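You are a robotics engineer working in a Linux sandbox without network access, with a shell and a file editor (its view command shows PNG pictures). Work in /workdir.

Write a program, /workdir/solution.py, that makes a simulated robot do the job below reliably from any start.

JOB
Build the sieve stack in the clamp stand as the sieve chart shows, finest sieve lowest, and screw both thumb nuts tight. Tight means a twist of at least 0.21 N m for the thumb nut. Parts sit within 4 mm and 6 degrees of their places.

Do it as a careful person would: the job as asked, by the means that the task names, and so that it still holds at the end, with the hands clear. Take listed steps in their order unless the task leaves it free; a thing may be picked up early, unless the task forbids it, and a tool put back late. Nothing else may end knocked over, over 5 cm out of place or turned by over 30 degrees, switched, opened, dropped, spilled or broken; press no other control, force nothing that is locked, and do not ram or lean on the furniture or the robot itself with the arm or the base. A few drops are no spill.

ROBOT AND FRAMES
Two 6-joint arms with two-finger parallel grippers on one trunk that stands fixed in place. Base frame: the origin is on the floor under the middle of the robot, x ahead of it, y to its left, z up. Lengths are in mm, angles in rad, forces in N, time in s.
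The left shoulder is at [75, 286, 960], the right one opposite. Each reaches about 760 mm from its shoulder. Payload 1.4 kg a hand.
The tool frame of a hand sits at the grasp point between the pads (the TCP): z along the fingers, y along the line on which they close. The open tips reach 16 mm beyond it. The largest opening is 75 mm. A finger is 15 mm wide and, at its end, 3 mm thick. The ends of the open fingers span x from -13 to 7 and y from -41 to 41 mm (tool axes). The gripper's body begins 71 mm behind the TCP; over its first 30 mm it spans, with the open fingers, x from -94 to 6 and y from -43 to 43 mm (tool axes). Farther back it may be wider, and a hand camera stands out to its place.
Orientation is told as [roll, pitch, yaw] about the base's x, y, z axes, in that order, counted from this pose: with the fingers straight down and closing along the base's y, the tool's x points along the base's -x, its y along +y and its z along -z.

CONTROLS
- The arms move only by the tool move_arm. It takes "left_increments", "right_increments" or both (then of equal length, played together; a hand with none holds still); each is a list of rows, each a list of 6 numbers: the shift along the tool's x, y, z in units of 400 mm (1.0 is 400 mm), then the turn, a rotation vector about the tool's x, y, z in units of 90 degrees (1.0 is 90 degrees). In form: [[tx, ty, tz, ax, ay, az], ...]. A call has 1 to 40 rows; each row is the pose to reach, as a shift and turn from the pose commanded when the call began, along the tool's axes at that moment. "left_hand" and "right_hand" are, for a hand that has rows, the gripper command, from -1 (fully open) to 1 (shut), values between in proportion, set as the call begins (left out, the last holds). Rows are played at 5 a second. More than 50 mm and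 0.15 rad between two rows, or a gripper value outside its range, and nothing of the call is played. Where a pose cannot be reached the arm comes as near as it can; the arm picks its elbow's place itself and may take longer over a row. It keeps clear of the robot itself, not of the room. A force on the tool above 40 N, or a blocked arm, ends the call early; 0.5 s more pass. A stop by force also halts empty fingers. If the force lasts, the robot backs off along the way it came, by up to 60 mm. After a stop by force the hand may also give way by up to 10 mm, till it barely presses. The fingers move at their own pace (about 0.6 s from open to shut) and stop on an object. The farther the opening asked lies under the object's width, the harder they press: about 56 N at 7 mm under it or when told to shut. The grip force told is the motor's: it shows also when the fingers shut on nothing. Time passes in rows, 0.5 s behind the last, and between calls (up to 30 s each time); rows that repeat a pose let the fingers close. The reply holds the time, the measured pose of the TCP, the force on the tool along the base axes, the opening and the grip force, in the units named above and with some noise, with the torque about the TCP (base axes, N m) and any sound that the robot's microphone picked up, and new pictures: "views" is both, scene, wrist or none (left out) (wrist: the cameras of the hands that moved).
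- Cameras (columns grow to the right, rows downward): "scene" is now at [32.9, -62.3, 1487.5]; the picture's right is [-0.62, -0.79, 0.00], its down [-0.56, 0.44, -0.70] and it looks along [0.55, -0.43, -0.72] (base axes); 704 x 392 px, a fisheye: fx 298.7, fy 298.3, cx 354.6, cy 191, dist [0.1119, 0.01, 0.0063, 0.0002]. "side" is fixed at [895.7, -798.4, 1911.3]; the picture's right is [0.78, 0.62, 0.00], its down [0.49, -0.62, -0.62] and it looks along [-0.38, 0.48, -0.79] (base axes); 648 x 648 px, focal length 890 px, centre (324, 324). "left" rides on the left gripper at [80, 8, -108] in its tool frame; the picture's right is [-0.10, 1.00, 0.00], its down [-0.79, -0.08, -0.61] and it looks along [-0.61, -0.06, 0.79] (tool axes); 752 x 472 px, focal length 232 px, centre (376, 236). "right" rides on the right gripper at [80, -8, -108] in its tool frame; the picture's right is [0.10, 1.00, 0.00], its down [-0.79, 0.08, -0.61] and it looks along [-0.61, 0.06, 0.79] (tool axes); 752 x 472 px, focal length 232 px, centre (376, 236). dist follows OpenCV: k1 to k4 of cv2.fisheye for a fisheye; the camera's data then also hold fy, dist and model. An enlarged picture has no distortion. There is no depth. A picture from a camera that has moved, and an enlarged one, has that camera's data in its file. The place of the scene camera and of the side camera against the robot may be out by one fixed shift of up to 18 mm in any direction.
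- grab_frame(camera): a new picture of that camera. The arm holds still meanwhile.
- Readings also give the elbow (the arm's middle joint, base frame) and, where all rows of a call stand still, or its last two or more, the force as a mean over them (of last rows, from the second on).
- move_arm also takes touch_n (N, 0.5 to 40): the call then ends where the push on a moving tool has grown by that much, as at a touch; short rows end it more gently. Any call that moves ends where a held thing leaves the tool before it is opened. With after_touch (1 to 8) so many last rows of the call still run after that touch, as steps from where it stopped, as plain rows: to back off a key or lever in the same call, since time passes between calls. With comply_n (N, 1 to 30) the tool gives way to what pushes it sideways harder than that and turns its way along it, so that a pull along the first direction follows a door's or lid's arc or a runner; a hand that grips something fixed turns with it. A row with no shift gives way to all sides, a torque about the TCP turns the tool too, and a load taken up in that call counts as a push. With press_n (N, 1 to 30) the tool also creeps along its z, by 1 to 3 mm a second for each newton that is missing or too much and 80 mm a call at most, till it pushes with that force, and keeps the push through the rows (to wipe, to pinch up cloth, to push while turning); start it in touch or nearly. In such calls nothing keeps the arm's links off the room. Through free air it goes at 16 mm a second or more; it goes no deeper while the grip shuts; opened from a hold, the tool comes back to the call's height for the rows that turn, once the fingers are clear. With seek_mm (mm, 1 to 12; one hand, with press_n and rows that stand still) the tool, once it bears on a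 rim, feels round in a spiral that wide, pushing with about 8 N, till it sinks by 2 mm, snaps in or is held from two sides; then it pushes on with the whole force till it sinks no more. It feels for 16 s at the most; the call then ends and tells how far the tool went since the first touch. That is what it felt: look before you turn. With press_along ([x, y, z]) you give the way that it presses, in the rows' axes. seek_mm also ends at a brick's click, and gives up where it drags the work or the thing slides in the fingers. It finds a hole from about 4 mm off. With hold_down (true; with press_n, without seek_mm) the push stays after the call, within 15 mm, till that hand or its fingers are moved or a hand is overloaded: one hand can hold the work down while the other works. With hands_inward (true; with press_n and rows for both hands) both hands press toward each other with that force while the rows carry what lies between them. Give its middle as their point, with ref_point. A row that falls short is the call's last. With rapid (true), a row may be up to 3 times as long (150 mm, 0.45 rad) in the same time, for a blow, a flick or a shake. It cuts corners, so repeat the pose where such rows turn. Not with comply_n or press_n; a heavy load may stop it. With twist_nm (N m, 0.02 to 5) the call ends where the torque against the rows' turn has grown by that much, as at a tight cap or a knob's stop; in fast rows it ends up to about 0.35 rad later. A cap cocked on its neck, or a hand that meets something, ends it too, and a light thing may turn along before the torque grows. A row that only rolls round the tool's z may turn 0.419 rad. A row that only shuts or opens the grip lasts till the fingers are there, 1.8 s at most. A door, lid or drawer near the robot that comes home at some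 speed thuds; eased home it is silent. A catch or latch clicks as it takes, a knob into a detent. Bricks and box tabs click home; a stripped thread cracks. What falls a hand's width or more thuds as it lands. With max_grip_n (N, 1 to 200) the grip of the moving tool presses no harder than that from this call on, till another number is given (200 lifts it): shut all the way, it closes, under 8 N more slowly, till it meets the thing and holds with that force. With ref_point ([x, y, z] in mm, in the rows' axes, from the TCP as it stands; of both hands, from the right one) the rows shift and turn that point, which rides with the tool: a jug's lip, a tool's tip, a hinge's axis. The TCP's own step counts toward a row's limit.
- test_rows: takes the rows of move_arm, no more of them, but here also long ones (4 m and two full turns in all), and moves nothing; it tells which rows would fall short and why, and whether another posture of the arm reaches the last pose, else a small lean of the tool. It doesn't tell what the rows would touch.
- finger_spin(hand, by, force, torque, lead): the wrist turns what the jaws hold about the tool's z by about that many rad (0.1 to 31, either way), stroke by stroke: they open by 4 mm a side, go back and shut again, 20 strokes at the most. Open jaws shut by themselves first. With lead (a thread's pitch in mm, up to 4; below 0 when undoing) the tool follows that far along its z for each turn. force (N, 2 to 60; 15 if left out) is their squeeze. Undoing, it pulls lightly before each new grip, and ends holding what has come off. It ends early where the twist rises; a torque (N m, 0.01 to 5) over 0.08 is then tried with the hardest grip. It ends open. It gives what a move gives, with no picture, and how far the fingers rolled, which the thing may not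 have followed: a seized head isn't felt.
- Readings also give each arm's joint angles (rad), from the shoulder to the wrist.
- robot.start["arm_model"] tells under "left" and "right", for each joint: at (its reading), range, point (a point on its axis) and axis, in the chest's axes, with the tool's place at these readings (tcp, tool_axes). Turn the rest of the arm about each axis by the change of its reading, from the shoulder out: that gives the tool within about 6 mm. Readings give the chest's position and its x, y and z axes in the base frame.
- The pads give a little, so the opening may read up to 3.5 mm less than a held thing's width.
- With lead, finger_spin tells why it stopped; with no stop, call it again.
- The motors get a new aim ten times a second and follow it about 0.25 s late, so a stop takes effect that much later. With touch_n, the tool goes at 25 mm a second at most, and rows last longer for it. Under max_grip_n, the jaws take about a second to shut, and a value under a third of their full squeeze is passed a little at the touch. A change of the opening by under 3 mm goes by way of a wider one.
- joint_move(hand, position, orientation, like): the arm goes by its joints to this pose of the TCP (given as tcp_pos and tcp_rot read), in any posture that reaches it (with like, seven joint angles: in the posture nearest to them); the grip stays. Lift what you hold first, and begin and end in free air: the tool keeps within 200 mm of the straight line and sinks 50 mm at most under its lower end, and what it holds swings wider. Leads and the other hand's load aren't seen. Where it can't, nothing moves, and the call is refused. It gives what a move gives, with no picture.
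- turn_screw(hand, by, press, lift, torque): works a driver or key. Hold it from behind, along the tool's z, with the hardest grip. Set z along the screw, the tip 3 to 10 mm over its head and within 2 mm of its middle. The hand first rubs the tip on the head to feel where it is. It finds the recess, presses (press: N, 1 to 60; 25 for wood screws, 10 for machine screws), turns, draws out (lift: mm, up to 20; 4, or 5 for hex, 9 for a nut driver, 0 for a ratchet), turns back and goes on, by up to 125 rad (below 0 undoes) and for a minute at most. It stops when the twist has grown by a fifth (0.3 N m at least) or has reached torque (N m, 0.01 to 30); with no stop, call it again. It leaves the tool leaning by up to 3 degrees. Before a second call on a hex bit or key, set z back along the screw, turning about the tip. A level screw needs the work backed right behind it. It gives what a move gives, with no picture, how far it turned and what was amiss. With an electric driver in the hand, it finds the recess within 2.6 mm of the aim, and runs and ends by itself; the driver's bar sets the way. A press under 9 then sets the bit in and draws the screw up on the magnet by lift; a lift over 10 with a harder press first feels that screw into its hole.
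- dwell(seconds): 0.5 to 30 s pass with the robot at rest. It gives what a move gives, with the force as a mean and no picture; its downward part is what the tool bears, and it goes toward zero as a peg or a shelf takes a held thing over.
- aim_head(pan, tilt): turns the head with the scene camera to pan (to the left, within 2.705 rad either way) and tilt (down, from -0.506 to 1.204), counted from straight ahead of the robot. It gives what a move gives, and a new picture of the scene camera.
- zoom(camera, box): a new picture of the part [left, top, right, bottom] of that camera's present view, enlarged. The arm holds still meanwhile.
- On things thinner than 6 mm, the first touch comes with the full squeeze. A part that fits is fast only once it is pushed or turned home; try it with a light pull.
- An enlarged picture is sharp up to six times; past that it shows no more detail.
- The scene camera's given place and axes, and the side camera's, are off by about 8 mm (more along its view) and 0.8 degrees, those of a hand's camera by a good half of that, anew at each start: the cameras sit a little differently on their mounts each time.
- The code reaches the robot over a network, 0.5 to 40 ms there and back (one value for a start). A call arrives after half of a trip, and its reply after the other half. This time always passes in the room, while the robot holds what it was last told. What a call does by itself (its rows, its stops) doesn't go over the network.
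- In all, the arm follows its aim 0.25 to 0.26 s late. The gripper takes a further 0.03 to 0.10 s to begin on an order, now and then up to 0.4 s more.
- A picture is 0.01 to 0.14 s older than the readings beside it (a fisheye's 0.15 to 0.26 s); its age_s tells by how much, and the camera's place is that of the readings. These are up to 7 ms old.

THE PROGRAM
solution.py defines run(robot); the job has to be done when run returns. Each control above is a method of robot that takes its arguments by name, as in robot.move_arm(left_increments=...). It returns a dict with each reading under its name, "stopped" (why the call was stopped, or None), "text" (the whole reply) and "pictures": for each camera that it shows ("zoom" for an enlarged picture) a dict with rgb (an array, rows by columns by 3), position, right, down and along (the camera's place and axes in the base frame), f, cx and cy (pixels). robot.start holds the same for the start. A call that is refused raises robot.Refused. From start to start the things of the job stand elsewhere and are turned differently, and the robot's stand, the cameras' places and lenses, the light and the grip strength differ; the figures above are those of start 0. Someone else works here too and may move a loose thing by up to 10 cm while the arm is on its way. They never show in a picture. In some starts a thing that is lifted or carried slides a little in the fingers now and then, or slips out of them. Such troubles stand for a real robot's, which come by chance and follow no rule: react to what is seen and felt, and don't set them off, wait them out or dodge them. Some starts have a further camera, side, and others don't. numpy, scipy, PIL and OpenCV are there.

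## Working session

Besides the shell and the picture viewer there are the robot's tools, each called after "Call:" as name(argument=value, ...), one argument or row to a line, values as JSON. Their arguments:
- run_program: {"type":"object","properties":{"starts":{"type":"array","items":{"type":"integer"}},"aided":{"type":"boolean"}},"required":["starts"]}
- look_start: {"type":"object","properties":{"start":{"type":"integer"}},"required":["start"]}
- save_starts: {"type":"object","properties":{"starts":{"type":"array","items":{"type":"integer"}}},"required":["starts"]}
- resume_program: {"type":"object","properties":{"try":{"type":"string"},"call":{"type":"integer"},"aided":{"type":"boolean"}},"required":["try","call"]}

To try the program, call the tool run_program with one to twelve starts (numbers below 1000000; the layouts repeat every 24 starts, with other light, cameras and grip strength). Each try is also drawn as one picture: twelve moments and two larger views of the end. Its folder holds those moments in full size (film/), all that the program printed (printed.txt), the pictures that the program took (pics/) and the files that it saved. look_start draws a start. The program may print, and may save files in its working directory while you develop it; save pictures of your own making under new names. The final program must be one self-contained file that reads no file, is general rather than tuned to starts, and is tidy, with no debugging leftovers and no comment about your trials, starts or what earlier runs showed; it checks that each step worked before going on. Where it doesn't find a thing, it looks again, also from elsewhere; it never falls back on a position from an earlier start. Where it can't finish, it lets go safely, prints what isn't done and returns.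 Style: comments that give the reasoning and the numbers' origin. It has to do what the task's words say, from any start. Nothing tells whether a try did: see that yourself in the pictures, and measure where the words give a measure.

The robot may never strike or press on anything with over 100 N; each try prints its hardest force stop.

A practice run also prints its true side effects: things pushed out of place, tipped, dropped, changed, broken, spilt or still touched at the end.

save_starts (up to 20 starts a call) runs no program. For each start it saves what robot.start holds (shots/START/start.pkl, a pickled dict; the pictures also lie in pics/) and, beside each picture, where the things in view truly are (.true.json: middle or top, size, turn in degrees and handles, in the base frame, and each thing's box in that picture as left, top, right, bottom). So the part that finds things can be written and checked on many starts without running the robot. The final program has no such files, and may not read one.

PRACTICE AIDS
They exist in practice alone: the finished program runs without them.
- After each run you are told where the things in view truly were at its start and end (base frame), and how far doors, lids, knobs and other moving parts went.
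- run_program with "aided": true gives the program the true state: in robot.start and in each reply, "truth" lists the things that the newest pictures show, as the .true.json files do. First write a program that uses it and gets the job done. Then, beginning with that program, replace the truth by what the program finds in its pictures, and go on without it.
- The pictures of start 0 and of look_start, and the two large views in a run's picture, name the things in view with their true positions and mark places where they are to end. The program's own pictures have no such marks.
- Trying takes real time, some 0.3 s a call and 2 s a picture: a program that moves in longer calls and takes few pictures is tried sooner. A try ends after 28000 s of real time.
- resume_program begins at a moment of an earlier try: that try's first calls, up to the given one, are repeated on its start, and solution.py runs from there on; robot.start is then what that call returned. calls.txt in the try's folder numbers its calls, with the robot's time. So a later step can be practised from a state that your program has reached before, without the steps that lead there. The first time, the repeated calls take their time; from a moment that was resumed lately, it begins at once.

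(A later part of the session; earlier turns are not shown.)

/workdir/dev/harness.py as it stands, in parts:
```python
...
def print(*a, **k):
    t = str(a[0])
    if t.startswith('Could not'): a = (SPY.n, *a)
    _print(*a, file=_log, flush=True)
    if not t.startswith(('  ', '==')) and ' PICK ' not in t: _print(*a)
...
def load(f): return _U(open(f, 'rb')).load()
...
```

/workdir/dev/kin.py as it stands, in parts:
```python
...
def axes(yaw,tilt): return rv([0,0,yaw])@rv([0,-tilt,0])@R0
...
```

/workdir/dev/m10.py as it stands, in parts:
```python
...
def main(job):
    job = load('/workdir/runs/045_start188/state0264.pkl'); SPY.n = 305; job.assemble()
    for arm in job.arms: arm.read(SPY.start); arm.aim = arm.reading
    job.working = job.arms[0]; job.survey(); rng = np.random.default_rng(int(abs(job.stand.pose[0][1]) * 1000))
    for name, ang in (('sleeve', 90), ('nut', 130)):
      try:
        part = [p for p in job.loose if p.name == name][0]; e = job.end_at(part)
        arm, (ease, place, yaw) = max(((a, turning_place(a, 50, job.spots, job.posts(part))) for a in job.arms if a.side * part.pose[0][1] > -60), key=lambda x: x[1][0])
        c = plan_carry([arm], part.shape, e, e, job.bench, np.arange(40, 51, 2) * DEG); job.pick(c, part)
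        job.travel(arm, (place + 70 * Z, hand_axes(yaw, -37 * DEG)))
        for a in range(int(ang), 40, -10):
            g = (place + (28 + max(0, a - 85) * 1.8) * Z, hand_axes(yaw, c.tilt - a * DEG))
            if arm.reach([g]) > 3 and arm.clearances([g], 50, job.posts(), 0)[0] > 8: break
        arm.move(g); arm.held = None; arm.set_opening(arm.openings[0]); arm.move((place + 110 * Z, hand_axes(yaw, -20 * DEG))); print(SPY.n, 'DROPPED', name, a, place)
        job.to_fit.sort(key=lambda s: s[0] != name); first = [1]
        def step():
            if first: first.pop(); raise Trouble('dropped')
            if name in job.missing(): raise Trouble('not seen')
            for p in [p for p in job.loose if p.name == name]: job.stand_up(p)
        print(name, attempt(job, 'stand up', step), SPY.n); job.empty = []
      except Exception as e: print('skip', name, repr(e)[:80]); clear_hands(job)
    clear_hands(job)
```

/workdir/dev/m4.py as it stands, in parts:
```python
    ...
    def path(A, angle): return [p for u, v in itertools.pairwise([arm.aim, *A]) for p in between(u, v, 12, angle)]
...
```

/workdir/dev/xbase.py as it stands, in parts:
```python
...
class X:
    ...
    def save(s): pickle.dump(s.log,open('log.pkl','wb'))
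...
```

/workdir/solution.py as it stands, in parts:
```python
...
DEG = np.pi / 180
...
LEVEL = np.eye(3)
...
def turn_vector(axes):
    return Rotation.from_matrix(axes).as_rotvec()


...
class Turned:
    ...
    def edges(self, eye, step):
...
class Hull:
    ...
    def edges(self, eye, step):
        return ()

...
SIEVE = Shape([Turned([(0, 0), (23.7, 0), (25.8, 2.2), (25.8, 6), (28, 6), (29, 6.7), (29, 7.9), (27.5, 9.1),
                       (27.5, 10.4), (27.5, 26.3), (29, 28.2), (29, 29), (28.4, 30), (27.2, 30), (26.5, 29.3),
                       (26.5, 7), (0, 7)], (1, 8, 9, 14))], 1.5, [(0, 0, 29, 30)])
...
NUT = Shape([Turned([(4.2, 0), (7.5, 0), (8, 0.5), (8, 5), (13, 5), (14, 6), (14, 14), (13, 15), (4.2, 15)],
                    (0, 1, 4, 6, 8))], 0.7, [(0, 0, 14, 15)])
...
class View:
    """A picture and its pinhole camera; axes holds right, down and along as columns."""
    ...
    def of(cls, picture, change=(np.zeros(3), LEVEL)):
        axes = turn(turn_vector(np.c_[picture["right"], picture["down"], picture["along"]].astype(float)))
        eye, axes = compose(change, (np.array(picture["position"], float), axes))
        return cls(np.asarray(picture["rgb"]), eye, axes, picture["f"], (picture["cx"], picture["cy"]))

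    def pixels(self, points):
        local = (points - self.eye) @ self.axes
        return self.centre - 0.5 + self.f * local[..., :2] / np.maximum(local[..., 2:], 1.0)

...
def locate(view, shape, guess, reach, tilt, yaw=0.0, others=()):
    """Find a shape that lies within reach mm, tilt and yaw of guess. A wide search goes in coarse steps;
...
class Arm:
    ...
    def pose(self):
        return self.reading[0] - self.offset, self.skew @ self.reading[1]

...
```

View /tmp/s.png

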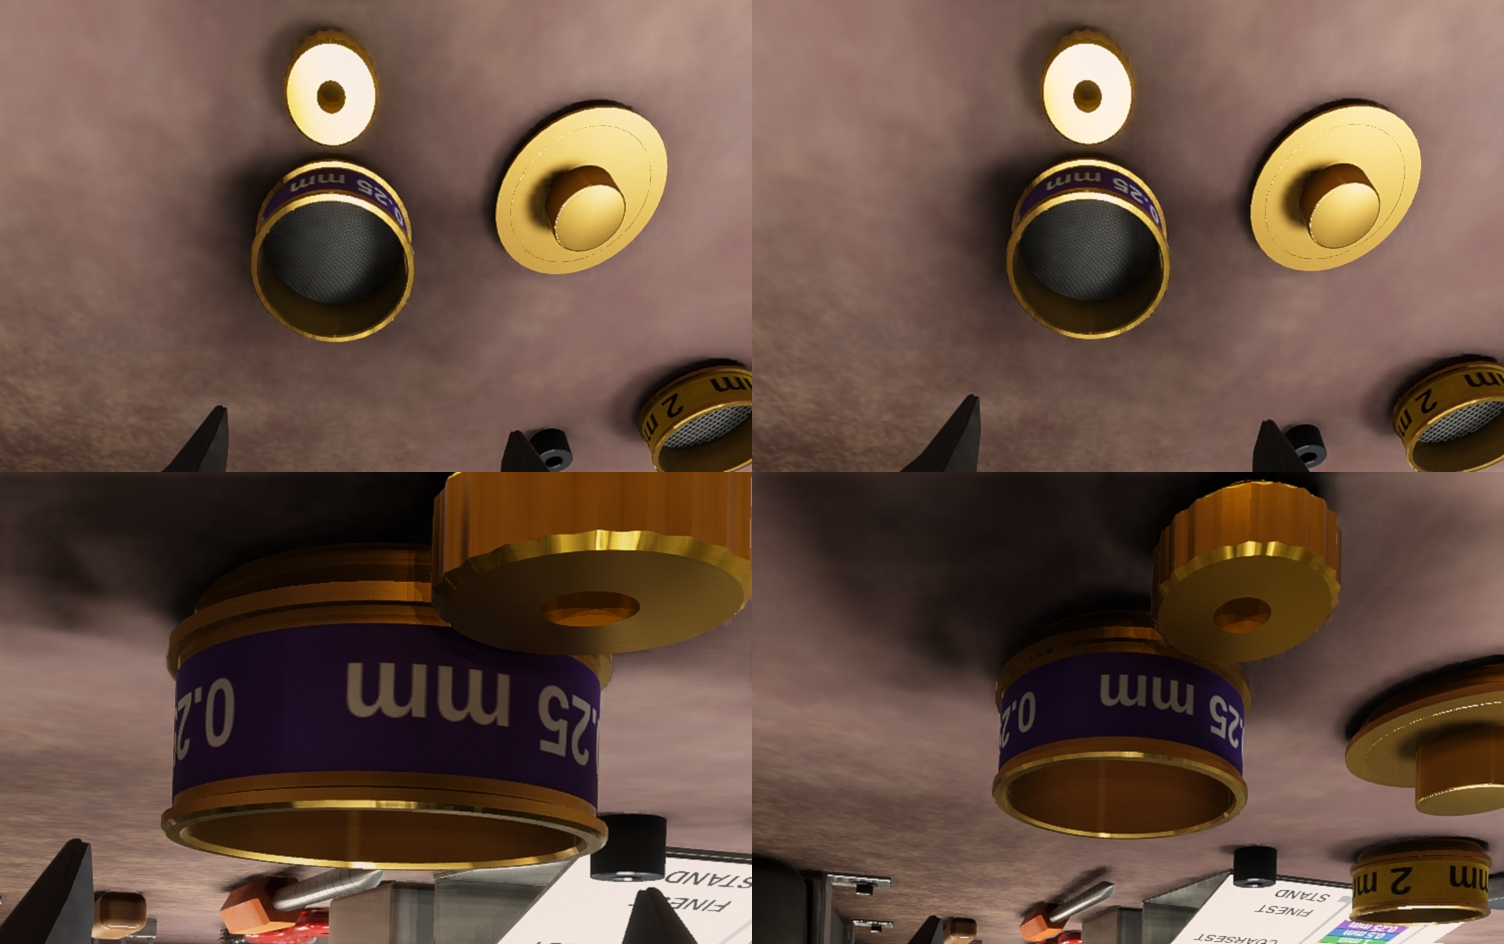

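```bash
cd /workdir && export OMP_NUM_THREADS=1 OPENBLAS_NUM_THREADS=1 && cat > /tmp/rp2.py <<'E'
import sys,json,numpy as np
sys.path.insert(0,'/workdir')
from PIL import Image
import solution as S
from solution import *
def V(n,run='050_start250'):
    p=json.load(open(f'runs/{run}/pics/{n:03d}_zoom.json')); p['rgb']=np.array(Image.open(f'runs/{run}/pics/{n:03d}_zoom.png').convert('RGB'))
    return View.of(p)
nut=(NUT,(np.array([440.,-328,780]),LEVEL))
g=(np.array([487.,-311,780]),LEVEL)
ims=[]
def draw(v,pose):
    im=v.rgb.copy()
    pts=SIEVE.edges(pose,v.eye)[0]
    for u,w in v.pixels(pose[0]+pts@pose[1].T): cv2.circle(im,(int(u),int(w)),1,(0,255,0),-1)
    return im
for n in (131,136):
    v=V(n); print(n,v.eye,v.axes[:,2].round(2))
    for reach,tilt in ((25,2.5),(7,2.5),(20,6.25),(25,10)):
        for o in ([],[nut]):
            f=locate(v,SIEVE,g,reach,tilt*DEG,0,o)
            print(reach,tilt,len(o),round(f.support,2),f.pose[0].round(1),(turn_vector(f.pose[1])/DEG).round(1))
    ims.append(draw(v,f.pose))
Image.fromarray(np.hstack(ims)).save('/tmp/s.png')
E
python3 /tmp/rp2.py; sed -n 105,116p runs/050_start250/calls.txt; ls dev; cat src/f_plan.py
```

```text
131 [ 340.5 -360.5  856.8] [0.95 0.32 0.05]
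25 2.5 0 0.42 [ 489.5 -311.   788.5] [-2.4 -1.8 -0. ]
25 2.5 1 0.39 [ 485.2 -312.3  789.5] [-2.  -1.5 -0. ]
7 2.5 0 0.52 [ 480.7 -313.6  788.6] [-2.5 -3.7 -0. ]
7 2.5 1 0.4 [ 485.5 -312.7  789.2] [-1.6 -2.4  0. ]
20 6.25 0 0.64 [ 479.9 -314.   789.7] [-2.3 -5.  -0. ]
20 6.25 1 0.64 [ 479.9 -313.9  789.7] [-2.2 -5.  -0. ]
25 10 0 0.64 [ 479.9 -314.   789.7] [-2.3 -5.  -0. ]
25 10 1 0.64 [ 480.  -314.   789.7] [-2.3 -5.   0. ]
136 [ 339.3 -359.4  830.8] [0.95 0.32 0.05]
25 2.5 0 0.33 [ 491.2 -306.   790.5] [-2.9 -1.7 -0. ]
25 2.5 1 0.29 [ 482.8 -310.7  791.2] [-2.5 -1.4 -0. ]
7 2.5 0 0.25 [ 491.  -309.4  783.3] [-2.3  3.7 -0. ]
7 2.5 1 0.25 [ 488.2 -309.6  783.7] [-2.4  3.7  0. ]
20 6.25 0 0.23 [ 498.5 -305.2  783.5] [-5.1  4.3  0. ]
20 6.25 1 0.63 [ 477.2 -312.5  790.1] [-2.3 -4.9 -0. ]
25 10 0 0.62 [ 477.2 -312.5  790.1] [-2.3 -4.9 -0. ]
25 10 1 0.22 [ 515.3 -301.4  781.7] [-6.2  4.2  0. ]
105 196.7 s zoom
106 204.5 s move_arm
107 206.8 s move_arm
108 206.9 s zoom
109 208.8 s move_arm
110 209.8 s move_arm
111 210.7 s move_arm
112 211.6 s move_arm
113 211.6 s zoom
114 213.6 s move_arm
115 217.3 s move_arm
116 218.2 s move_arm
b.sh
barplan.py
bb.py
bench.py
bm.py
bp.py
bs.py
conv.py
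db.py
decoy.py
dr.py
ds.py
e1.py
e2.py
e3.py
e4.py
e5.py
e6.py
e7.py
e8.py
e9.py
ed.py
ex.py
fs.py
harness.py
hs.py
ht.py
hz.py
k2.py
kin.py
lay.py
lg.sh
m0.py
m1.py
m10.py
m2.py
m3.py
m4.py
m5.py
m6.py
m7.py
m8.py
m9.py
mk.sh
mkbench.py
mm.py
mock.py
mv.py
notes.py
pinf.py
pnp.py
prof.py
rd.py
refit.py
sheet.py
simctl.py
st.py
tfetch.py
tplan.py
tq.py
tsurvey.py
tswing.py
tturn.py
util.py
v.py
xbase.py
# ---------------------------------------------------------------------------
# Planning: which arm takes a part, and how the hand is turned at both ends.
# ---------------------------------------------------------------------------

# For each shape: the opening that leaves it free, the one that holds it, and the
# fingertips' height on it. A sieve is held from inside by spreading the fingers:
# around it they would not pass between the rods.
Grip = namedtuple("Grip", "free holding height")
GRIPS = {SIEVE: Grip(15, 42, 8.5), LID: Grip(48, 0, 10.5), BAR: Grip(48, 0, 2.5),
         SLEEVE: Grip(44, 0, 3.5), NUT: Grip(50, 0, 3.5)}
ASKEW_OPENING = 70.0  # passes a bar that lies 36 degrees askew
TIP_CORNER = 7, 0, 16  # in the tool frame, between the fingertips' lowest corners

# The top of the stand is in reach of a tilted hand only, but beyond 52 degrees
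# the camera under the hand would meet the bench.
BENCH_TILTS = np.arange(32, 53, 2) * DEG
LEVEL_TILTS = np.arange(76, 93, 2) * DEG
TILT_RANGE = -37 * DEG, 48 * DEG  # for turning a part up; farther backward, the knuckles would meet the bench
# The height and the width of the place where a fallen part is taken.
WAISTS = {SIEVE: (18, 58), LID: (6, 58), SLEEVE: (8, 20), NUT: (10, 28)}
HOVER = 45.0  # this far over a part the fingertips clear it, wherever it truly is
RETREAT = 80.0  # this far back the fingertips are clear of the stand and the bar
LIFT_OUT = 27.0  # takes the fingertips 5 mm over the rim of the sieve that they were in
AMPLE = 14.0  # more ease than this gains nothing
# A level hand's camera looks upward, and sees enough of the stand to find it only from
# below the bar's seat. It then keeps it in sight in these short stages (back, up).
LEVEL_WAY = (80, -25), (70, -10), (60, 27), (35, 50)


def grip_on(shape, tilt):
    """The hand's pose in the frame of a part that it holds, heading along the part's x.
    The fingertips' lowest corners lie on the part's axis, so the pads bear along its height."""
    axes = hand_axes(0, tilt)
    position = GRIPS[shape].height * Z - axes @ TIP_CORNER
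    if shape is SIEVE:
        position[0] = -1.0  # the fingers' edges then meet the rim evenly, ahead and behind
    elif tilt > BENCH_TILTS[-1]:
        position[0] = -22.0  # keeps the bar's near end out of the gripper's body
    return position, axes


def standing(position, yaw):
    return position, turn(Z * yaw)


def together(eases):
    """The ease of a whole: a little under that of its tightest spot, so that the others count too."""
    return AMPLE - norm(AMPLE - np.minimum(eases, AMPLE))


class Carry:
    """A way to move a part: ease is the room, in mm, that its tightest spot leaves."""

    def __init__(self, ease, arm, tilt, pick_yaw, place_yaw):
        self.ease, self.arm, self.tilt, self.pick_yaw, self.place_yaw = ease, arm, tilt, pick_yaw, place_yaw


class End:
    """One end of a carry: the part's position, the hand's possible headings (any, if None), the stations (back, up)
    about it that the hand must reach, the posts around it, and the way in, where that is not the hand's heading."""

    def __init__(self, position, yaws, stations, posts, way_in=None):
        self.position, self.yaws, self.stations, self.posts, self.way_in = position, yaws, stations, posts, way_in

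    def best_yaw(self, arm, shape, tilt, bench):
        """(ease, yaw) of the best heading. 33 mm of stretch and 9 mm of clearance
        are ample, and then the heading straight out from the shoulder wins."""
        straight = bearing(self.position - arm.base)
        options = []
        for yaw in straight + np.arange(-70, 71, 7) * DEG if self.yaws is None else self.yaws:
            hand = compose(standing(self.position, yaw), grip_on(shape, tilt))
            way_in = ahead(yaw if self.way_in is None else self.way_in)
            poses = [moved(hand, up * Z - back * way_in) for back, up in self.stations]
            if self.way_in is not None:
                # Turned sideways, the hand tilts some degrees otherwise than now, and each costs 5 mm of stretch.
                poses.append((poses[0][0], hand_axes(yaw, tilt - 3 * DEG)))
            reach = arm.reach(poses)
            room = arm.clearances(poses, max(GRIPS[shape][:2]) - 6, self.posts, bench).min() if reach > -10 else 0
            options.append((together([0.7 * (reach - 3), 1.6 * room]) - 2 * abs(wrap(yaw - straight)), yaw))
        return max(options)


def plan_carry(arms, shape, pick, place, bench, tilts=BENCH_TILTS):
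    """The easiest way from one end to the other. The part stays level, so the tilt is the same at both."""
    carries = []
    for arm, tilt in itertools.product(arms, tilts):
        eases, yaws = zip(*(end.best_yaw(arm, shape, tilt, bench) for end in (pick, place)))
        # Between equals, a moderate tilt, the nearer arm and a way that has not yet failed are preferred.
        ease = (together(eases) - 0.2 * abs(tilt - tilts[3]) / DEG
                + 0.005 * arm.side * (pick.position - place.position)[1]
                - 1.5 * sum(abs(tilt - tried) < 3 * DEG for tried in arm.tilts_tried))
        carries.append(Carry(ease, arm, tilt, *yaws))
    return max(carries, key=lambda carry: carry.ease)


def in_line(pose, hand):
    """The pose into which a bar is turned as the jaws of a hand shut on it."""
    pivot = hand[0] + hand[1] @ TIP_CORNER
    swivel = turn(Z * wrap(heading(hand[1]) - bearing(pose[1][:, 0]), np.pi))
    return pivot + swivel @ (pose[0] - pivot), swivel @ pose[1]


def plan_fetch(arms, bar, spots, pick, knob, bench):
    """(arm, its pose at the bar, a better pose for the bar). A bar that has fallen may lie where
    no hand gets in line with its middle. It is then taken nearer to an end, or askew."""
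    def ease(arm, hand, hold):
        poses = [moved(hand, up * Z) for _, up in pick.stations]
        reach = arm.reach(poses)
        room = arm.clearances(poses, ASKEW_OPENING, pick.posts, bench, (BAR, hold)).min() if reach > 0 else -np.inf
        return together([0.7 * (reach - 3), room])

    def grips(arm, tilt):
        for along, yaw in itertools.product(range(-50, 51, 25), np.r_[-36:37:12, 144:217:12] * DEG):
            hand = compose(compose(bar.pose, standing(along * X, yaw)), grip_on(BAR, tilt))
            hold = compose(inverse(hand), in_line(bar.pose, hand))
            # The farthest and the most skewed grip each cost 2 mm of room.
            yield ease(arm, hand, hold) - abs(along) / 25 - abs(wrap(yaw, np.pi)) / (18 * DEG), hand, hold

    places, options = [], []
    for spot, yaw in itertools.product(spots, np.array([-30, 0, 30, 90]) * DEG):
        line = spot + np.outer(np.linspace(-60, 60, 9), ahead(yaw))
        if (norm(line[:, None, :2] - pick.posts[:, :2]) - pick.posts[:, 3]).min() > 22:  # 10 mm beside the bar
            end = End(spot, (yaw, yaw + np.pi), pick.stations, pick.posts)
            places.append((plan_carry(arms, BAR, end, knob, bench, BENCH_TILTS[1::3]).ease, spot, yaw))
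    for arm, tilt in itertools.product(arms, np.arange(4, 53, 12) * DEG):
        at_bar, hand, hold = max(grips(arm, tilt), key=lambda grip: grip[0])
        for (onward, spot, yaw), about in itertools.product(places, (0, np.pi)) if at_bar > -10 else ():
            pose = standing(spot, yaw + about)
            options.append((together([at_bar, ease(arm, compose(pose, inverse(hold)), hold), onward]), arm, hand, pose))
    best, *fetch = max(options, key=lambda option: option[0], default=[-np.inf])
    if best < -15:
        raise Trouble("the bar lies where no hand gets at it")
    return fetch


def turning_place(arm, opening, spots, posts):
    """(ease, place, yaw): a free place amid the spots, if possible 60 mm from the
    nearest to the bench's edge, and a heading at which the hand can tilt both ways there."""
    options, front = [(-np.inf, None, None)], min(spot[0] for spot in spots)
    for a, b in itertools.combinations_with_replacement(spots, 2):
        place = (a + b) / 2
        free = (norm(posts[:, :2] - place[:2]) - posts[:, 3]).min() > 35
        for yaw in bearing(place - arm.base) + np.array([-100, -85, -70, 70, 85, 100]) * DEG if free else ():
            poses = [(place + up * Z, hand_axes(yaw, tilt)) for up in (15, 70) for tilt in np.linspace(*TILT_RANGE, 3)]
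            if (reach := arm.reach(poses)) > 5 and (room := arm.clearances(poses, opening, posts, 0).min()) > 5:
                options.append((together([0.7 * reach, 0.4 * room, (place[0] - front) / 6 + 4]), place, yaw))
    return max(options, key=lambda option: option[0])


def grips_across(arm, part, opening, bench):
    """The poses in which a hand can take a fallen part across its waist without touching
    the bench, each with the tilt that the hand would have if the part were upright."""
    balls = hand_balls(arm.side, opening)
    lowest = bench + 1 + balls[:, 3] + 2 * DEG * norm(balls[:, :3])  # the hand's tilt is good to 2 degrees
    waist = part.pose[0] + WAISTS[part.shape][0] * part.pose[1][:, 2]
    for yaw, tilt in itertools.product(np.arange(0, 360, 15) * DEG, np.arange(-180, 180, 3) * DEG):
        axes = part.pose[1] @ hand_axes(yaw, tilt)
        position = waist - axes @ (1, 0, 11)  # 5 mm within the pads on all sides
        lift = (lowest - position[2] - balls[:, :3] @ axes[2]).max(initial=0)
        if lift < 5.5:
            yield (position + lift * Z, axes), wrap(tilt, np.pi) if part.shape is SLEEVE else tilt


def plan_turn(arms, part, opening, spots, posts, bench):
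    """(arm, its pose at the part, a place, its axes there) for
    the turn that brings a fallen part nearest to upright."""
    options = []
    for arm in arms:
        ease, place, yaw = turning_place(arm, opening, spots, posts)
        for hand, tilt in grips_across(arm, part, opening, bench) if place is not None else ():
            poses = [hand, moved(hand, (HOVER + 10) * Z)]
            if (reach := arm.reach(poses)) > 3 and (room := arm.clearances(poses, opening, posts, 0).min()) > 2:
                final = np.clip(tilt, *TILT_RANGE)
                # 5 degrees of lean that are left cost as much as a mm of room, and so do 5 of the jaws' slope.
                cost = (abs(tilt - final) + abs(hand[1][2, 1])) / (5 * DEG)
                options.append((together([ease, 0.7 * reach, room]) - cost, arm, hand, place, hand_axes(yaw, final)))
    if not options:
        raise Trouble(f"the {part.name} has fallen over where no hand can turn it up")
    return max(options, key=lambda option: option[0])[1:]
```

View /tmp/s.png

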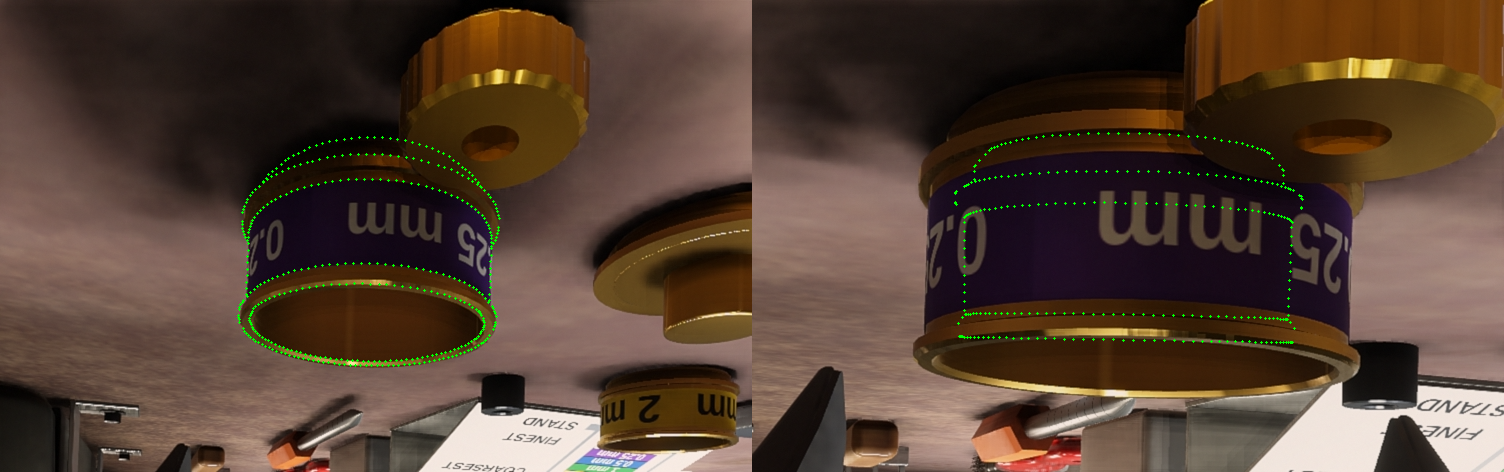

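```bash
cd /workdir && cat dev/ed.py; sed -n 1,80p dev/harness.py; grep -l "sight_rest" runs/*/printed.txt runs/*/log*.txt 2>/dev/null | head -30; ls runs/049_start188; cat dev/lg.sh
```

```text
def sub(f, a, b, n=1):
    f='/workdir/'+(f if '/' in f else f'src/{f}.py'); s=open(f).read(); assert s.count(a)>=1, (f,a); assert n==0 or s.count(a)==n, (f,a,s.count(a)); open(f,'w').write(s.replace(a,b))
def cut(f,a,b,new):
    f='/workdir/'+(f if '/' in f else f'src/{f}.py'); s=open(f).read(); i=s.index(a); j=s.index(b,i) if b else len(s); open(f,'w').write(s[:i]+new+s[j:])
# ---- development harness (never part of the final program) ----
import pickle, io, traceback, time, os
from PIL import Image
np.set_printoptions(precision=1, suppress=True, linewidth=200, legacy='1.25')
G = globals()
_print = print; _log = open('log.txt', 'w')
def print(*a, **k):
    t = str(a[0])
    if t.startswith('Could not'): a = (SPY.n, *a)
    _print(*a, file=_log, flush=True)
    if not t.startswith(('  ', '==')) and ' PICK ' not in t: _print(*a)
SHN = {id(G[k]): k for k in ('SIEVE','LID','BAR','SLEEVE','NUT','STAND','FINGERTIPS')}
class Spy:
    def __init__(s, robot, n=0):
        s.r = robot; s.n = n; s.start = robot.start; s.Refused = robot.Refused; s.truth = robot.start.get('truth'); s.t = 0; s.last = {}; s.cost = {}
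    def __getattr__(s, name):
        def call(**k):
            s.n += 1; t0 = time.time(); r = getattr(s.r, name)(**k); s.cost.setdefault(name, []).append(time.time() - t0)
            if r.get('truth') and r.get('pictures'): s.truth = r['truth']
            s.t = r.get('t', s.t)
            if 'left_tcp_pos' in r: s.last = r
            odd = [x for x in r if 'reach' in x or 'sound' in x or 'heard' in x]
            if r.get('stopped') or odd: print(f'  !! {s.n}', r.get('stopped'), [(x[:40], str(r[x])[:80]) for x in odd])
            return r
        return call
SPY = None; T0 = time.time()
def _draw(view, shape, pose, others, im=None, col=(0,255,255)):
    im = np.ascontiguousarray(view.rgb.astype(np.uint8)).copy() if im is None else im
    P, T, _ = shape.edges(pose, view.eye, others); px, _ = view.outline(pose, P, T)
    for u, v in px[view.shows(px)]: cv2.circle(im, (int(round(u)), int(round(v))), 1, col, -1)
    return im
class _P(pickle.Pickler):
    def persistent_id(s, o):
        if o is SPY: return 'SPY'
        if id(o) in SHN: return SHN[id(o)]
        if isinstance(o, type) and G.get(o.__name__) is o and o.__module__ == Job.__module__: return o.__name__
    def reducer_override(s, o):
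        if not isinstance(o, type) and type(o).__module__ == Job.__module__: return (object.__new__, (type(o),), {k: v for k, v in o.__dict__.items() if k not in ('smooth', 'maps')})
        return NotImplemented
class _U(pickle.Unpickler):
    def persistent_load(s, k): return G[k]
def dump(o, f):
    with open(f, 'wb') as h: _P(h).dump(o)
def load(f): return _U(open(f, 'rb')).load()
_locate = locate; _last = [None, None]; FITS = []
def locate(v, shape, guess, reach, tilt, yaw=0.0, others=()):
    t0 = time.time(); fit = _locate(v, shape, guess, reach, tilt, yaw, others)
    if QUIET: return fit
    nm = SHN.get(id(shape), 'ASM'); extra = ''; drawn = shape
    at = np.zeros(3) if nm not in ('ASM', 'STAND') else Z * np.clip(v.eye[2] - 50 - guess[0][2], 0, 240)
    if nm == 'ASM' and fit.slides is not None:
        drawn = Shape(shape.bodies, shape.step, (), shape.places + fit.slides); extra = f'top {(guess[1] @ drawn.places[min(len(drawn.places) - 1, 11)])[:2]}'
    print(f'  {SPY.n} {nm} r{reach:g} s{fit.support:.2f} d', fit.pose[0] + fit.pose[1] @ at - guess[0] - guess[1] @ at, 'a', turn_vector(fit.pose[1] @ guess[1].T) / DEG, extra, f'{time.time()-t0:.1f}s')
    im = _draw(v, drawn, fit.pose, others, _last[1] if _last[0] == SPY.n else None, (255,0,255) if _last[0] == SPY.n else (0,255,255)); _last[:] = SPY.n, im
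    Image.fromarray(im[::-1, ::-1]).save(f'f{SPY.n:04d}.jpg', quality=80)
    FITS.append(dict(n=SPY.n, sum=int(v.rgb.astype(np.int64).sum()), cam=(v.eye, v.axes, v.f, v.centre), shape=_desc(shape), guess=guess, reach=reach, tilt=tilt, yaw=yaw, others=[(_desc(s), p) for s, p in others], pose=fit.pose, support=fit.support, slides=fit.slides))
    return fit
def _desc(s):
    if id(s) in SHN: return SHN[id(s)]
    if type(s.bodies[0]) is Hull:
        P = s.bodies[1].planes; return ('GRIPPER', 2 * P[np.argmin(P[:, 1]), 3])
    return ('ASM', [(next(k for k in SHN.values() if G[k].bodies[0] is b), at.copy()) for b, at in zip(s.bodies[4:], s.places[4:])])
def tr(names, near):
    C = [t for t in SPY.truth or [] if any(n in t['name'] for n in names)]
    return min(C, key=lambda t: norm(np.array(t['centre']) - near)) if C else None
def wrap_method(cls, name, before=None, after=None):
    f = getattr(cls, name, None)
    if f is None: return
    def g(s, *a, **k):
        if before: before(s, *a, **k)
        r = f(s, *a, **k)
        if after: after(s, r, *a, **k)
        return r
    setattr(cls, name, g)
def _fit_after(job, miss, arm, seat, *a):
    p = compose(arm.pose, arm.hold); nm = arm.held.name.split()[-1]
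    t = tr(['test sieve' if nm == 'sieve' else nm], p[0]); s = tr(['clamp stand'], p[0]); extra = ''
    if t and s:
        T = np.array(t['centre'], float) - t['size'][2] / 2 * Z - np.array([*s['centre'][:2], 775]); extra = f"true {T - (seat[0] - job.stand.pose[0])} tilt {t.get('tilt')} yaw {t['yaw']} stand {s['centre'][:2]} {s['yaw']} {s.get('tilt')}"
    print(f'  {SPY.n} miss', miss, f'lean {lean(p[1])/DEG:.1f} gap {arm.gap}', extra)
calls.txt
f0318.jpg
f0319.jpg
f0322.jpg
f0323.jpg
f0326.jpg
f0328.jpg
f0330.jpg
f0331.jpg
f0335.jpg
f0353.jpg
f0354.jpg
f0356.jpg
f0363.jpg
f0364.jpg
f0366.jpg
f0374.jpg
f0378.jpg
f0381.jpg
f0384.jpg
f0386.jpg
f0390.jpg
f0394.jpg
f0411.jpg
f0414.jpg
f0416.jpg
f0418.jpg
f0419.jpg
f0423.jpg
f0441.jpg
f0442.jpg
f0445.jpg
f0446.jpg
f0449.jpg
f0452.jpg
film
film.png
fits.pkl
log.txt
moves.pkl
pics
printed.txt
solution.py
#!/bin/bash
# dev/lg.sh RUN a b [grep]: log lines of calls a..b
awk -v a=$2 -v b=$3 '{n=($1=="!!")?$2:$1; if (n+0>0) c=n+0; if (c>=a && c<=b) print}' /workdir/runs/$1/log.txt | grep -E "${4:-.}" | sed -E 's/ +/ /g; s/ [0-9.]+s$//; s/\[ /[/g' | cut -c1-130
```

```bash
cd /workdir && for s in 244 246 249 251; do echo == $s; cat runs/050_start$s/printed.txt; echo; done; cat src/h_nuts.py
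```

```text
== 244
Could not fit the sleeve: the sleeve is not where it was seen before.
A nut is tight at 0.60 N m.
A nut is tight at 0.72 N m.
The stack is built and both nuts are tight.

== 246
Could not fit the sleeve: the sleeve does not lie in the fingers as it was taken.
Could not fit the sleeve: the right hand has lost its hold.
A nut is tight at 0.48 N m.
A nut is tight at 0.88 N m.
The stack is built and both nuts are tight.

== 249
Could not fit the bar: the bar is not in the fingers, which read 0 mm.
Could not fit the bar: the right hand has lost its hold.
A nut is tight at 0.48 N m.
A nut is tight at 0.57 N m.
The stack is built and both nuts are tight.

== 251
Could not fit the bar: the right hand has lost its hold.
Could not fit the sleeve: the right hand has lost its hold.
A nut is tight at 0.64 N m.
A nut is tight at 0.72 N m.
The stack is built and both nuts are tight.

# ---------------------------------------------------------------------------
# Screwing the nuts down.
# ---------------------------------------------------------------------------

THREAD_PITCH = 1.25  # M8
NUT_TILT = 74 * DEG  # gives the longest swings, 100 to 130 degrees
NUT_OPENING = 46.0  # 9 mm of room on each side of the head while the hand swings back
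PACE = 0.1  # rad a row at any joint; faster, the soft wrist strays from the arc by several mm
# Twists in N m. A nut rubs on its sleeve with up to 0.21 before it is home.
RUBBING = 0.15  # from here on the stand may turn along on the bench
TIGHT = 0.26  # the 0.21 that is asked for, and twice the reading's noise on top
HOME = TIGHT + 0.21  # tight even if the rubbing does not count
# The stand is so light that a hand on a nut rocks, drags and turns it. So the hand also presses it
# onto the bench: with 8 N while the nut runs free, and then harder each time that the stand gives way.
LIGHT_PIN, FIRM_PINS = 8, (15, 17, 19, 21, 21)


class Swing:
    """No hand can stand upright over a rod, so a nut is taken from the side and turned
    by swinging the whole hand about it, stroke by stroke, clockwise as seen from above."""

    def __init__(self, job, nut):
        self.job, self.nut = job, nut
        # The arm on the nut's own side is the steadier one, which is worth 20 degrees of swing.
        self.arm = max(job.arms, key=lambda arm: len(self.free_arc(arm)) + 4 * (arm.side * nut.pose[0][0] > 0))
        self.yaws = self.plan()
        self.aims = []  # the command for each of the yaws
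        self.at_start = self.at_rehearsal = None  # the arm's offset and skew where a stroke begins
        self.friction = 0.0  # the twist that the joints' friction alone shows
        self.twist = 0.0  # the highest that the nut has been given

    def place(self):
        return compose(self.job.stand.pose, self.nut.pose)

    def grip(self, yaw, back=0):
        """The head's middle lies 10 mm up, and 3 mm beyond the TCP it is well within the pads."""
        return self.place()[0] + 10 * Z - (3 + back) * ahead(yaw), hand_axes(yaw, NUT_TILT)

    def free_arc(self, arm):
        """The longest run of headings, 5 degrees apart, at which this hand has room and reach. Bent
        sideways by over 72 degrees the wrist nears the pose in which two of its joints line up."""
        posts = self.job.posts()
        posts = posts[norm(posts[:, :2] - self.place()[0][:2]) > 6]
        yaws = self.job.facing() + np.arange(100, -101, -5) * DEG
        poses = [self.grip(yaw) for yaw in yaws]
        free = arm.clearances(poses, NUT_OPENING, posts, self.job.bench) > 9
        free &= [arm.reach([pose]) > 12 and abs(arm.joints(pose)[4]) < 72 * DEG for pose in poses]
        runs = np.split(np.arange(len(yaws)), np.flatnonzero(np.diff(free)) + 1)
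        return max((yaws[run[free[run]]] for run in runs), key=len)

    def plan(self):
        """The heading at which the hand turns round, and six along the stroke. The
        wrist's play is taken up in the first 8 degrees, before the fingers shut."""
        arc = self.free_arc(self.arm)
        if len(arc) < 8:
            raise Trouble("no hand has room to swing about the nut")
        return np.r_[arc[0], np.linspace(arc[0] - 8 * DEG, arc[-1], 6)]

    def look(self, reach=10):
        """Correct the hand's pose by the stand and the nut, and return the nut's height over its sleeve."""
        view = self.job.sight_stand(self.arm, reach, self.place(), 2.5 * DEG)
        nut = Part("nut", NUT, self.place())
        fit = locate(view, NUT, nut.pose, 2.5, 0.5 * DEG, 0, self.job.hiding(self.arm, nut))
        if fit.support < chance_support(NUT):
            raise Trouble("the nut is not to be seen on its rod")
        shift = fit.pose[0] - nut.pose[0]
        self.arm.correct(moved(nut.pose, flat(shift) / 2), nut.pose)
        self.nut.pose = moved(self.nut.pose, shift * Z)
        return self.nut.pose[0][2] - NUT_SEAT

    def lack(self, yaw):
        return self.grip(yaw)[0] - self.arm.pose[0]

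    def strayed(self, offset, skew):
        """How far the stand has shifted and turned since the arm had this offset and skew."""
        return norm(flat(self.arm.offset - offset)), abs(turn_vector(self.arm.skew @ skew.T)[2])

    def arc(self, aims, angle):
        """Commands that lead through these, so spaced that no joint turns by much more than angle from
        one to the next. Toward the arc's ends the wrist's joints turn up to three times as far as the hand."""
        fine = aims[:1] + [pose for a, b in itertools.pairwise(aims) for pose in between(a, b, 1, 0.4 * DEG)]
        joints = [posture(self.arm.base, aim)[0] for aim in fine]
        gone = np.cumsum(np.abs(np.diff(joints, axis=0)).max(1))
        return [fine[1 + i] for i in np.searchsorted(gone, np.linspace(0, gone[-1], int(gone[-1] / angle) + 2)[1:])]

    def pinned(self, aim, pin):
        """The command that presses the nut toward the middle of the stand's foot, so that all its corners
        bear. A pressing arm draws back by a fifth of its push, so as much is added the other way."""
        inward = self.job.stand.pose[0] - self.place()[0]
        return self.arm.pressing(aim, pin * (0.2 * unit(flat(aim[0] - self.arm.base)) - inward / inward[2]))

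    def pinning(self, aim, pin):
        """Commands that let the push grow by 4 N a row."""
        return [self.pinned(aim, force) for force in np.linspace(0, pin, round(pin / 4) + 1)]

    def sweep(self, aims, **options):
        self.arm.play(aims + aims[-1:], **options)

    def feel_round_to(self, goal):
        """Swing the open hand by sight. Over 35 degrees the arm's error changes
        by 4 mm at the most, so the fingers stay clear even if one look fails."""
        here = heading(self.arm.pose[1])
        for yaw in np.linspace(here, goal, int(abs(goal - here) / (35 * DEG)) + 2)[1:]:
            with contextlib.suppress(Trouble):
                self.look()
            self.arm.move(self.grip(yaw))

    def __enter__(self):
        """Put the open fingers around the nut, at the middle of the arc."""
        job, arm = self.job, self.arm
        arm.set_opening(NUT_OPENING)
        job.travel(arm, self.grip(self.yaws[3], 70))
        job.assemble(without=self.nut)
        job.sight_stand(arm, 25)
        arm.settle(self.grip(self.yaws[3], 35), 2, 3)
        self.look(8)
        arm.settle(self.grip(self.yaws[3]), 2, 3)
        return self

    def __exit__(self, *_):
        """Draw the fingers back along their own heading, however the stand may have turned."""
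        arm = self.arm
        arm.set_opening(NUT_OPENING)
        self.feel_round_to(self.yaws[3])
        arm.move(moved(arm.pose, -85 * ahead(heading(arm.reading[1]))))
        self.job.assemble()

    def rehearse(self):
        """A light push tips the stand, so the swing is first made with open
        fingers, to learn the commands that keep them centred on the nut."""
        arm = self.arm
        self.look()
        self.yaws = self.plan()
        self.feel_round_to(self.yaws[0])
        self.aims, torques = [arm.aim], []
        for yaw in self.yaws[1:]:
            arm.move(self.grip(yaw))
            torques.append(arm.torque)
            self.look()
            self.aims.append(moved(arm.aim, self.lack(yaw)))
            if yaw == self.yaws[1]:
                self.at_start = self.at_rehearsal = arm.offset, arm.skew
        self.friction = np.mean(torques)

    def swing_back(self):
        """Go to where a stroke begins. Returns the nut's height."""
        arm = self.arm
        for _ in range(5):
            way = [aim for aim in self.aims[:0:-1] if heading(aim[1]) > heading(arm.aim[1])]
            self.sweep(self.arc([arm.aim, *way, self.aims[0]], PACE) + self.arc(self.aims[:2], PACE))
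            arm.offset, arm.skew = self.at_start
            height = self.look()
            self.at_start = arm.offset, arm.skew
            # Of the first 2 mm, half is the arm's scatter. More means that the stand has moved.
            lack = self.lack(self.yaws[1])
            self.aims = [moved(aim, lack - at_most(lack, 2) / 2) for aim in self.aims]
            shifted, turned = self.strayed(*self.at_rehearsal)
            if shifted > 12 or turned > 6 * DEG:  # that uses up the arc's spare reach and room
                self.rehearse()
            elif norm(flat(lack)) < 2.5:
                return height
        raise Trouble("the fingers do not come to rest around the nut")

    def shut(self, force):
        self.arm.set_opening(0, force)
        if not 23 < self.arm.gap < 30:
            raise Trouble(f"the fingers read {self.arm.gap:.0f} mm on a head of 28 mm")

    def stroke(self):
        """Turn the free-running nut in one go. If that ends early, the next look tells how things stand."""
        self.shut(20)
        swing = [self.pinned(aim, LIGHT_PIN) for aim in self.arc(self.aims[1:], PACE)]
        on, off = (self.pinning(self.aims[end], LIGHT_PIN) for end in (1, -1))
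        with contextlib.suppress(Trouble):
            self.sweep(on + swing + off[::-1], twist_nm=TIGHT)
        self.arm.set_opening(NUT_OPENING)

    def run_down(self):
        """Turn the nut till it is a stroke or so short of its sleeve."""
        advance = THREAD_PITCH * np.ptp(self.yaws[1:]) / (2 * np.pi)
        for _ in range(2 * int((THREAD_START - NUT_SEAT) / advance)):
            height = self.swing_back()
            if height < advance + 0.2:
                return
            self.stroke()
        raise Trouble(f"the nut stays {height:.1f} mm over its sleeve")

    def stand_stays(self):
        """Whether the stand is seen to be within 4 degrees of where it was when the stroke began."""
        try:
            self.job.sight_stand(self.arm, 15, self.place(), 3.5 * DEG)
        except Trouble:
            return False
        return self.strayed(*self.at_start)[1] < 4 * DEG

    def firm_stroke(self, pin):
        """Turn with a hard grip, and read the twist every 10 degrees, so that the stand cannot be turned by
        much more; every 5 once it rises, as it then gains 0.05 N m a degree. Returns whether the stand stayed."""
        arm, stays = self.arm, True
        aim, aims = self.aims[1], self.arc(self.aims[1:], 5 * DEG)
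        self.shut(55)
        self.sweep(self.pinning(aim, pin))
        while aims and stays and self.twist < HOME:
            aim = aims.pop(0)
            if aims and self.twist < TIGHT:
                aim = aims.pop(0)
            self.sweep([self.pinned(aim, pin)])
            self.twist = max(self.twist, arm.torque - self.friction)
            stays = not RUBBING < self.twist < HOME or self.stand_stays()
        self.sweep(self.pinning(aim, pin)[::-1])
        arm.set_opening(NUT_OPENING)
        return stays

    def tighten(self):
        pins = list(FIRM_PINS)
        # Four turns take up far more than any slack in the stack; by then the fingers only slide.
        for _ in range(int(8 * np.pi / np.ptp(self.yaws[1:]))):
            self.swing_back()
            if not self.firm_stroke(pins[0]):
                pins.pop(0)
                self.rehearse()
            if self.twist > HOME or not pins:
                break
        if self.twist < TIGHT:
            raise Trouble(f"the twist on the nut rises to {self.twist:.2f} N m only")
        print(f"A nut is tight at {self.twist:.2f} N m.")


def screw(job, which, *stages):
    """Take a nut, the right (0) or the left (1), through these stages."""
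    with Swing(job, [part for part in job.fitted if part.shape is NUT][which]) as swing:
        swing.rehearse()
        for stage in stages:
            stage(swing)
```

```bash
cd /workdir && grep -n "sight_rest\|find_fallen" dev/harness.py; grep -H -i " rest\b\|REST" runs/04*/log.txt | cut -c1-170 | head -60
```

```text
105:wrap_method(Job, 'sight_rest', after=lambda j, r, p: print(f'  {SPY.n} REST {p.name}', p.pose[0], f'lean {lean(p.pose[1])/DEG:.0f} az {bearing(p.pose[1][:, 2])/DEG:.0f}', _tp(p)))
111:QUIET = []; _ff = find_fallen
112:def find_fallen(tiles, bench, shape, known, others=()):
runs/040_start148/log.txt:622 Could not run the right nut down: the fingers do not come to rest around the nut.
runs/041_start185/log.txt:450 Could not fit the bar: the bar does not come to rest over its seat.
runs/041_start185/log.txt:565 Could not fit the bar: the bar does not come to rest over its seat.
runs/041_start191/log.txt:263 Could not fit the 0.25 mm sieve: the 0.25 mm sieve does not come to rest over its seat.
runs/041_start191/log.txt:356 Could not fit the 0.25 mm sieve: the 0.25 mm sieve does not come to rest over its seat.
runs/041_start191/log.txt:447 Could not fit the 0.25 mm sieve: the 0.25 mm sieve does not come to rest over its seat.
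runs/041_start191/log.txt:539 Could not fit the 0.25 mm sieve: the 0.25 mm sieve does not come to rest over its seat.
runs/041_start191/log.txt:634 Could not fit the 0.25 mm sieve: the 0.25 mm sieve does not come to rest over its seat.
runs/041_start191/log.txt:726 Could not fit the 0.25 mm sieve: the 0.25 mm sieve does not come to rest over its seat.
runs/041_start191/log.txt:820 Could not fit the 0.25 mm sieve: the 0.25 mm sieve does not come to rest over its seat.
runs/041_start191/log.txt:911 Could not fit the 0.25 mm sieve: the 0.25 mm sieve does not come to rest over its seat.
runs/042_start192/log.txt:  61 REST nut [ 591.3 -373.1  793.2] lean 0 az 79 ([598.0, -370.0, 782.0], 0)
runs/042_start192/log.txt:  64 REST nut [ 477.3 -334.2  808.3] lean 179 az -124 ([485.0, -332.0, 782.0], 180)
runs/042_start192/log.txt:  86 REST nut [ 590.6 -371.8  793.2] lean 0 az 69 ([598.0, -370.0, 782.0], 0)
runs/042_start192/log.txt:  89 REST nut [ 476.8 -333.   808.3] lean 179 az -119 ([485.0, -332.0, 782.0], 180)
runs/042_start192/log.txt:  111 REST nut [ 591.  -369.1  793.2] lean 1 az 96 ([598.0, -370.0, 782.0], 0)
runs/042_start192/log.txt:  114 REST nut [ 476.8 -330.4  808.3] lean 179 az -86 ([485.0, -332.0, 782.0], 180)
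runs/042_start193/log.txt:  64 REST nut [ 367.4 -356.6  782.1] lean 2 az -49 ([363.0, -379.0, 782.0], 0)
runs/042_start193/log.txt:  67 REST nut [ 412.8 -157.6  781.9] lean 0 az -54 ([412.0, -173.0, 782.0], 0)
runs/042_start193/log.txt:  109 REST 4 mm sieve [378.4 200.4 783.2] lean 3 az -70 ([366.0, 178.0, 790.0], 0)
runs/042_start200/log.txt:  73 REST nut [ 511.5 -425.6  782.6] lean 0 az -176 ([491.0, -430.0, 782.0], 0)
runs/042_start200/log.txt:  110 REST nut [ 510.1 -426.1  782.6] lean 0 az 165 ([491.0, -430.0, 782.0], 0)
runs/042_start200/log.txt:  147 REST nut [ 510.  -425.5  782.6] lean 0 az 168 ([491.0, -430.0, 782.0], 0)
runs/042_start200/log.txt:  202 REST 4 mm sieve [396.5 140.3 782.8] lean 1 az -19 ([383.0, 136.0, 790.0], 0)
runs/043_start193/log.txt:  61 REST nut [ 412.7 -160.9  781.5] lean 0 az -18 ([412.0, -173.0, 782.0], 0)
runs/043_start193/log.txt:  64 REST nut [ 340.7 -308.   796.8] lean 178 az 124 ([343.0, -324.0, 782.0], 180)
runs/043_start193/log.txt:  96 REST nut [ 366.1 -375.4  795.9] lean 92 az -86 ([375.0, -398.0, 789.0], 90)
runs/043_start193/log.txt:  128 REST nut [ 363.4 -380.5  781.7] lean 2 az -26 ([378.0, -394.0, 782.0], 0)
runs/043_start197/log.txt:  90 REST sleeve [467.8 245.1 778.3] lean 2 az 24 ([481.0, 254.0, 783.0], 0)
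runs/043_start197/log.txt:  114 REST sleeve [467.2 245.2 778.2] lean 1 az 19 ([481.0, 254.0, 783.0], 0)
runs/043_start197/log.txt:  138 REST sleeve [467.8 245.7 778.3] lean 2 az 27 ([481.0, 254.0, 783.0], 0)
runs/043_start205/log.txt:  60 REST nut [ 322.5 -388.8  786.9] lean 1 az 103 ([317.0, -386.0, 782.0], 0)
runs/043_start205/log.txt:  63 REST nut [ 345.5 -242.   786.9] lean 1 az 35 ([340.0, -243.0, 782.0], 0)
runs/044_start197/log.txt:  103 REST sleeve [471.5 244.1 778. ] lean 1 az 68 ([481.0, 254.0, 783.0], 0)
runs/044_start197/log.txt:  107 REST sleeve [ 722.  -202.8  788.8] lean 93 az -87 ([379.0, -240.0, 784.0], 90)
runs/044_start197/log.txt:  130 REST sleeve [467.4 245.4 778.2] lean 1 az 17 ([481.0, 254.0, 783.0], 0)
runs/044_start197/log.txt:  166 REST sleeve [472.1 244.2 778. ] lean 1 az 69 ([481.0, 254.0, 783.0], 0)
runs/044_start197/log.txt:  170 REST sleeve [ 375.6 -262.8  788.3] lean 92 az 75 ([379.0, -240.0, 784.0], 90)
runs/044_start205/log.txt:  73 REST nut [ 322.9 -382.4  786.9] lean 0 az 65 ([317.0, -386.0, 782.0], 0)
runs/044_start205/log.txt:  76 REST nut [ 355.9 -259.5  800.8] lean 89 az -63 ([355.0, -272.0, 789.0], 90)
runs/044_start205/log.txt:  106 REST nut [ 365.7 -276.4  787. ] lean 1 az -47 ([358.0, -283.0, 782.0], 0)
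runs/045_start179/log.txt:  544 REST nut [ 419.  -203.9  789.6] lean 1 az 96 ([424.0, -205.0, 782.0], 0)
runs/045_start179/log.txt:  547 REST nut [ 426.6 -314.8  804.8] lean 179 az -44 ([431.0, -313.0, 782.0], 180)
runs/045_start179/log.txt:  576 REST nut [ 391.8 -301.5  803.9] lean 91 az 97 ([394.0, -289.0, 789.0], 90)
runs/045_start179/log.txt:  609 REST nut [ 391.6 -297.1  789.7] lean 1 az 147 ([391.0, -301.0, 782.0], 0)
runs/045_start181/log.txt:  274 REST lid [ 438.6 -562.1  765.7] lean 1 az 95 ([423.0, -549.0, 786.0], 0)
runs/045_start183/log.txt:  546 REST nut [ 459.8 -241.1  787.2] lean 2 az -24 ([462.0, -236.0, 782.0], 0)
runs/045_start185/log.txt:  193 REST 1 mm sieve [452.6  94.5 765.3] lean 0 az -46 ([444.0, 96.0, 790.0], 0)
runs/045_start185/log.txt:439 Could not fit the bar: the bar does not come to rest over its seat.
runs/045_start185/log.txt:523 Could not fit the bar: the bar does not come to rest over its seat.
runs/045_start185/log.txt:916 Could not fit the bar: the bar does not come to rest over its seat.
runs/045_start191/log.txt:  157 REST 0.125 mm sieve [419.6 160.  795.7] lean 1 az -146 ([405.0, 148.0, 790.0], 0)
runs/045_start191/log.txt:  328 REST 2 mm sieve [ 444.  -107.3  795.6] lean 1 az -12 ([438.0, -110.0, 790.0], 0)
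runs/045_start191/log.txt:501 Could not fit the bar: the bar does not come to rest over its seat.
runs/049_start188/log.txt:  374 REST sleeve [377.1  86.1 788.7] lean 0 az 104 ([367.0, 97.0, 783.0], 0)
runs/049_start188/log.txt:  378 REST sleeve [ 393.  -307.8  798.6] lean 90 az -14 ([391.0, -293.0, 784.0], 90)
runs/049_start188/log.txt:  411 REST sleeve [ 492.6 -370.9  788.9] lean 2 az 91 ([480.0, -347.0, 783.0], 0)
runs/049_start188/log.txt:  449 REST nut [ 405.9 -176.8  788.8] lean 1 az 48 ([393.0, -161.0, 782.0], 0)
runs/049_start188/log.txt:  452 REST nut [ 566.7 -389.5  788.9] lean 2 az 82 ([551.0, -362.0, 782.0], 0)
```

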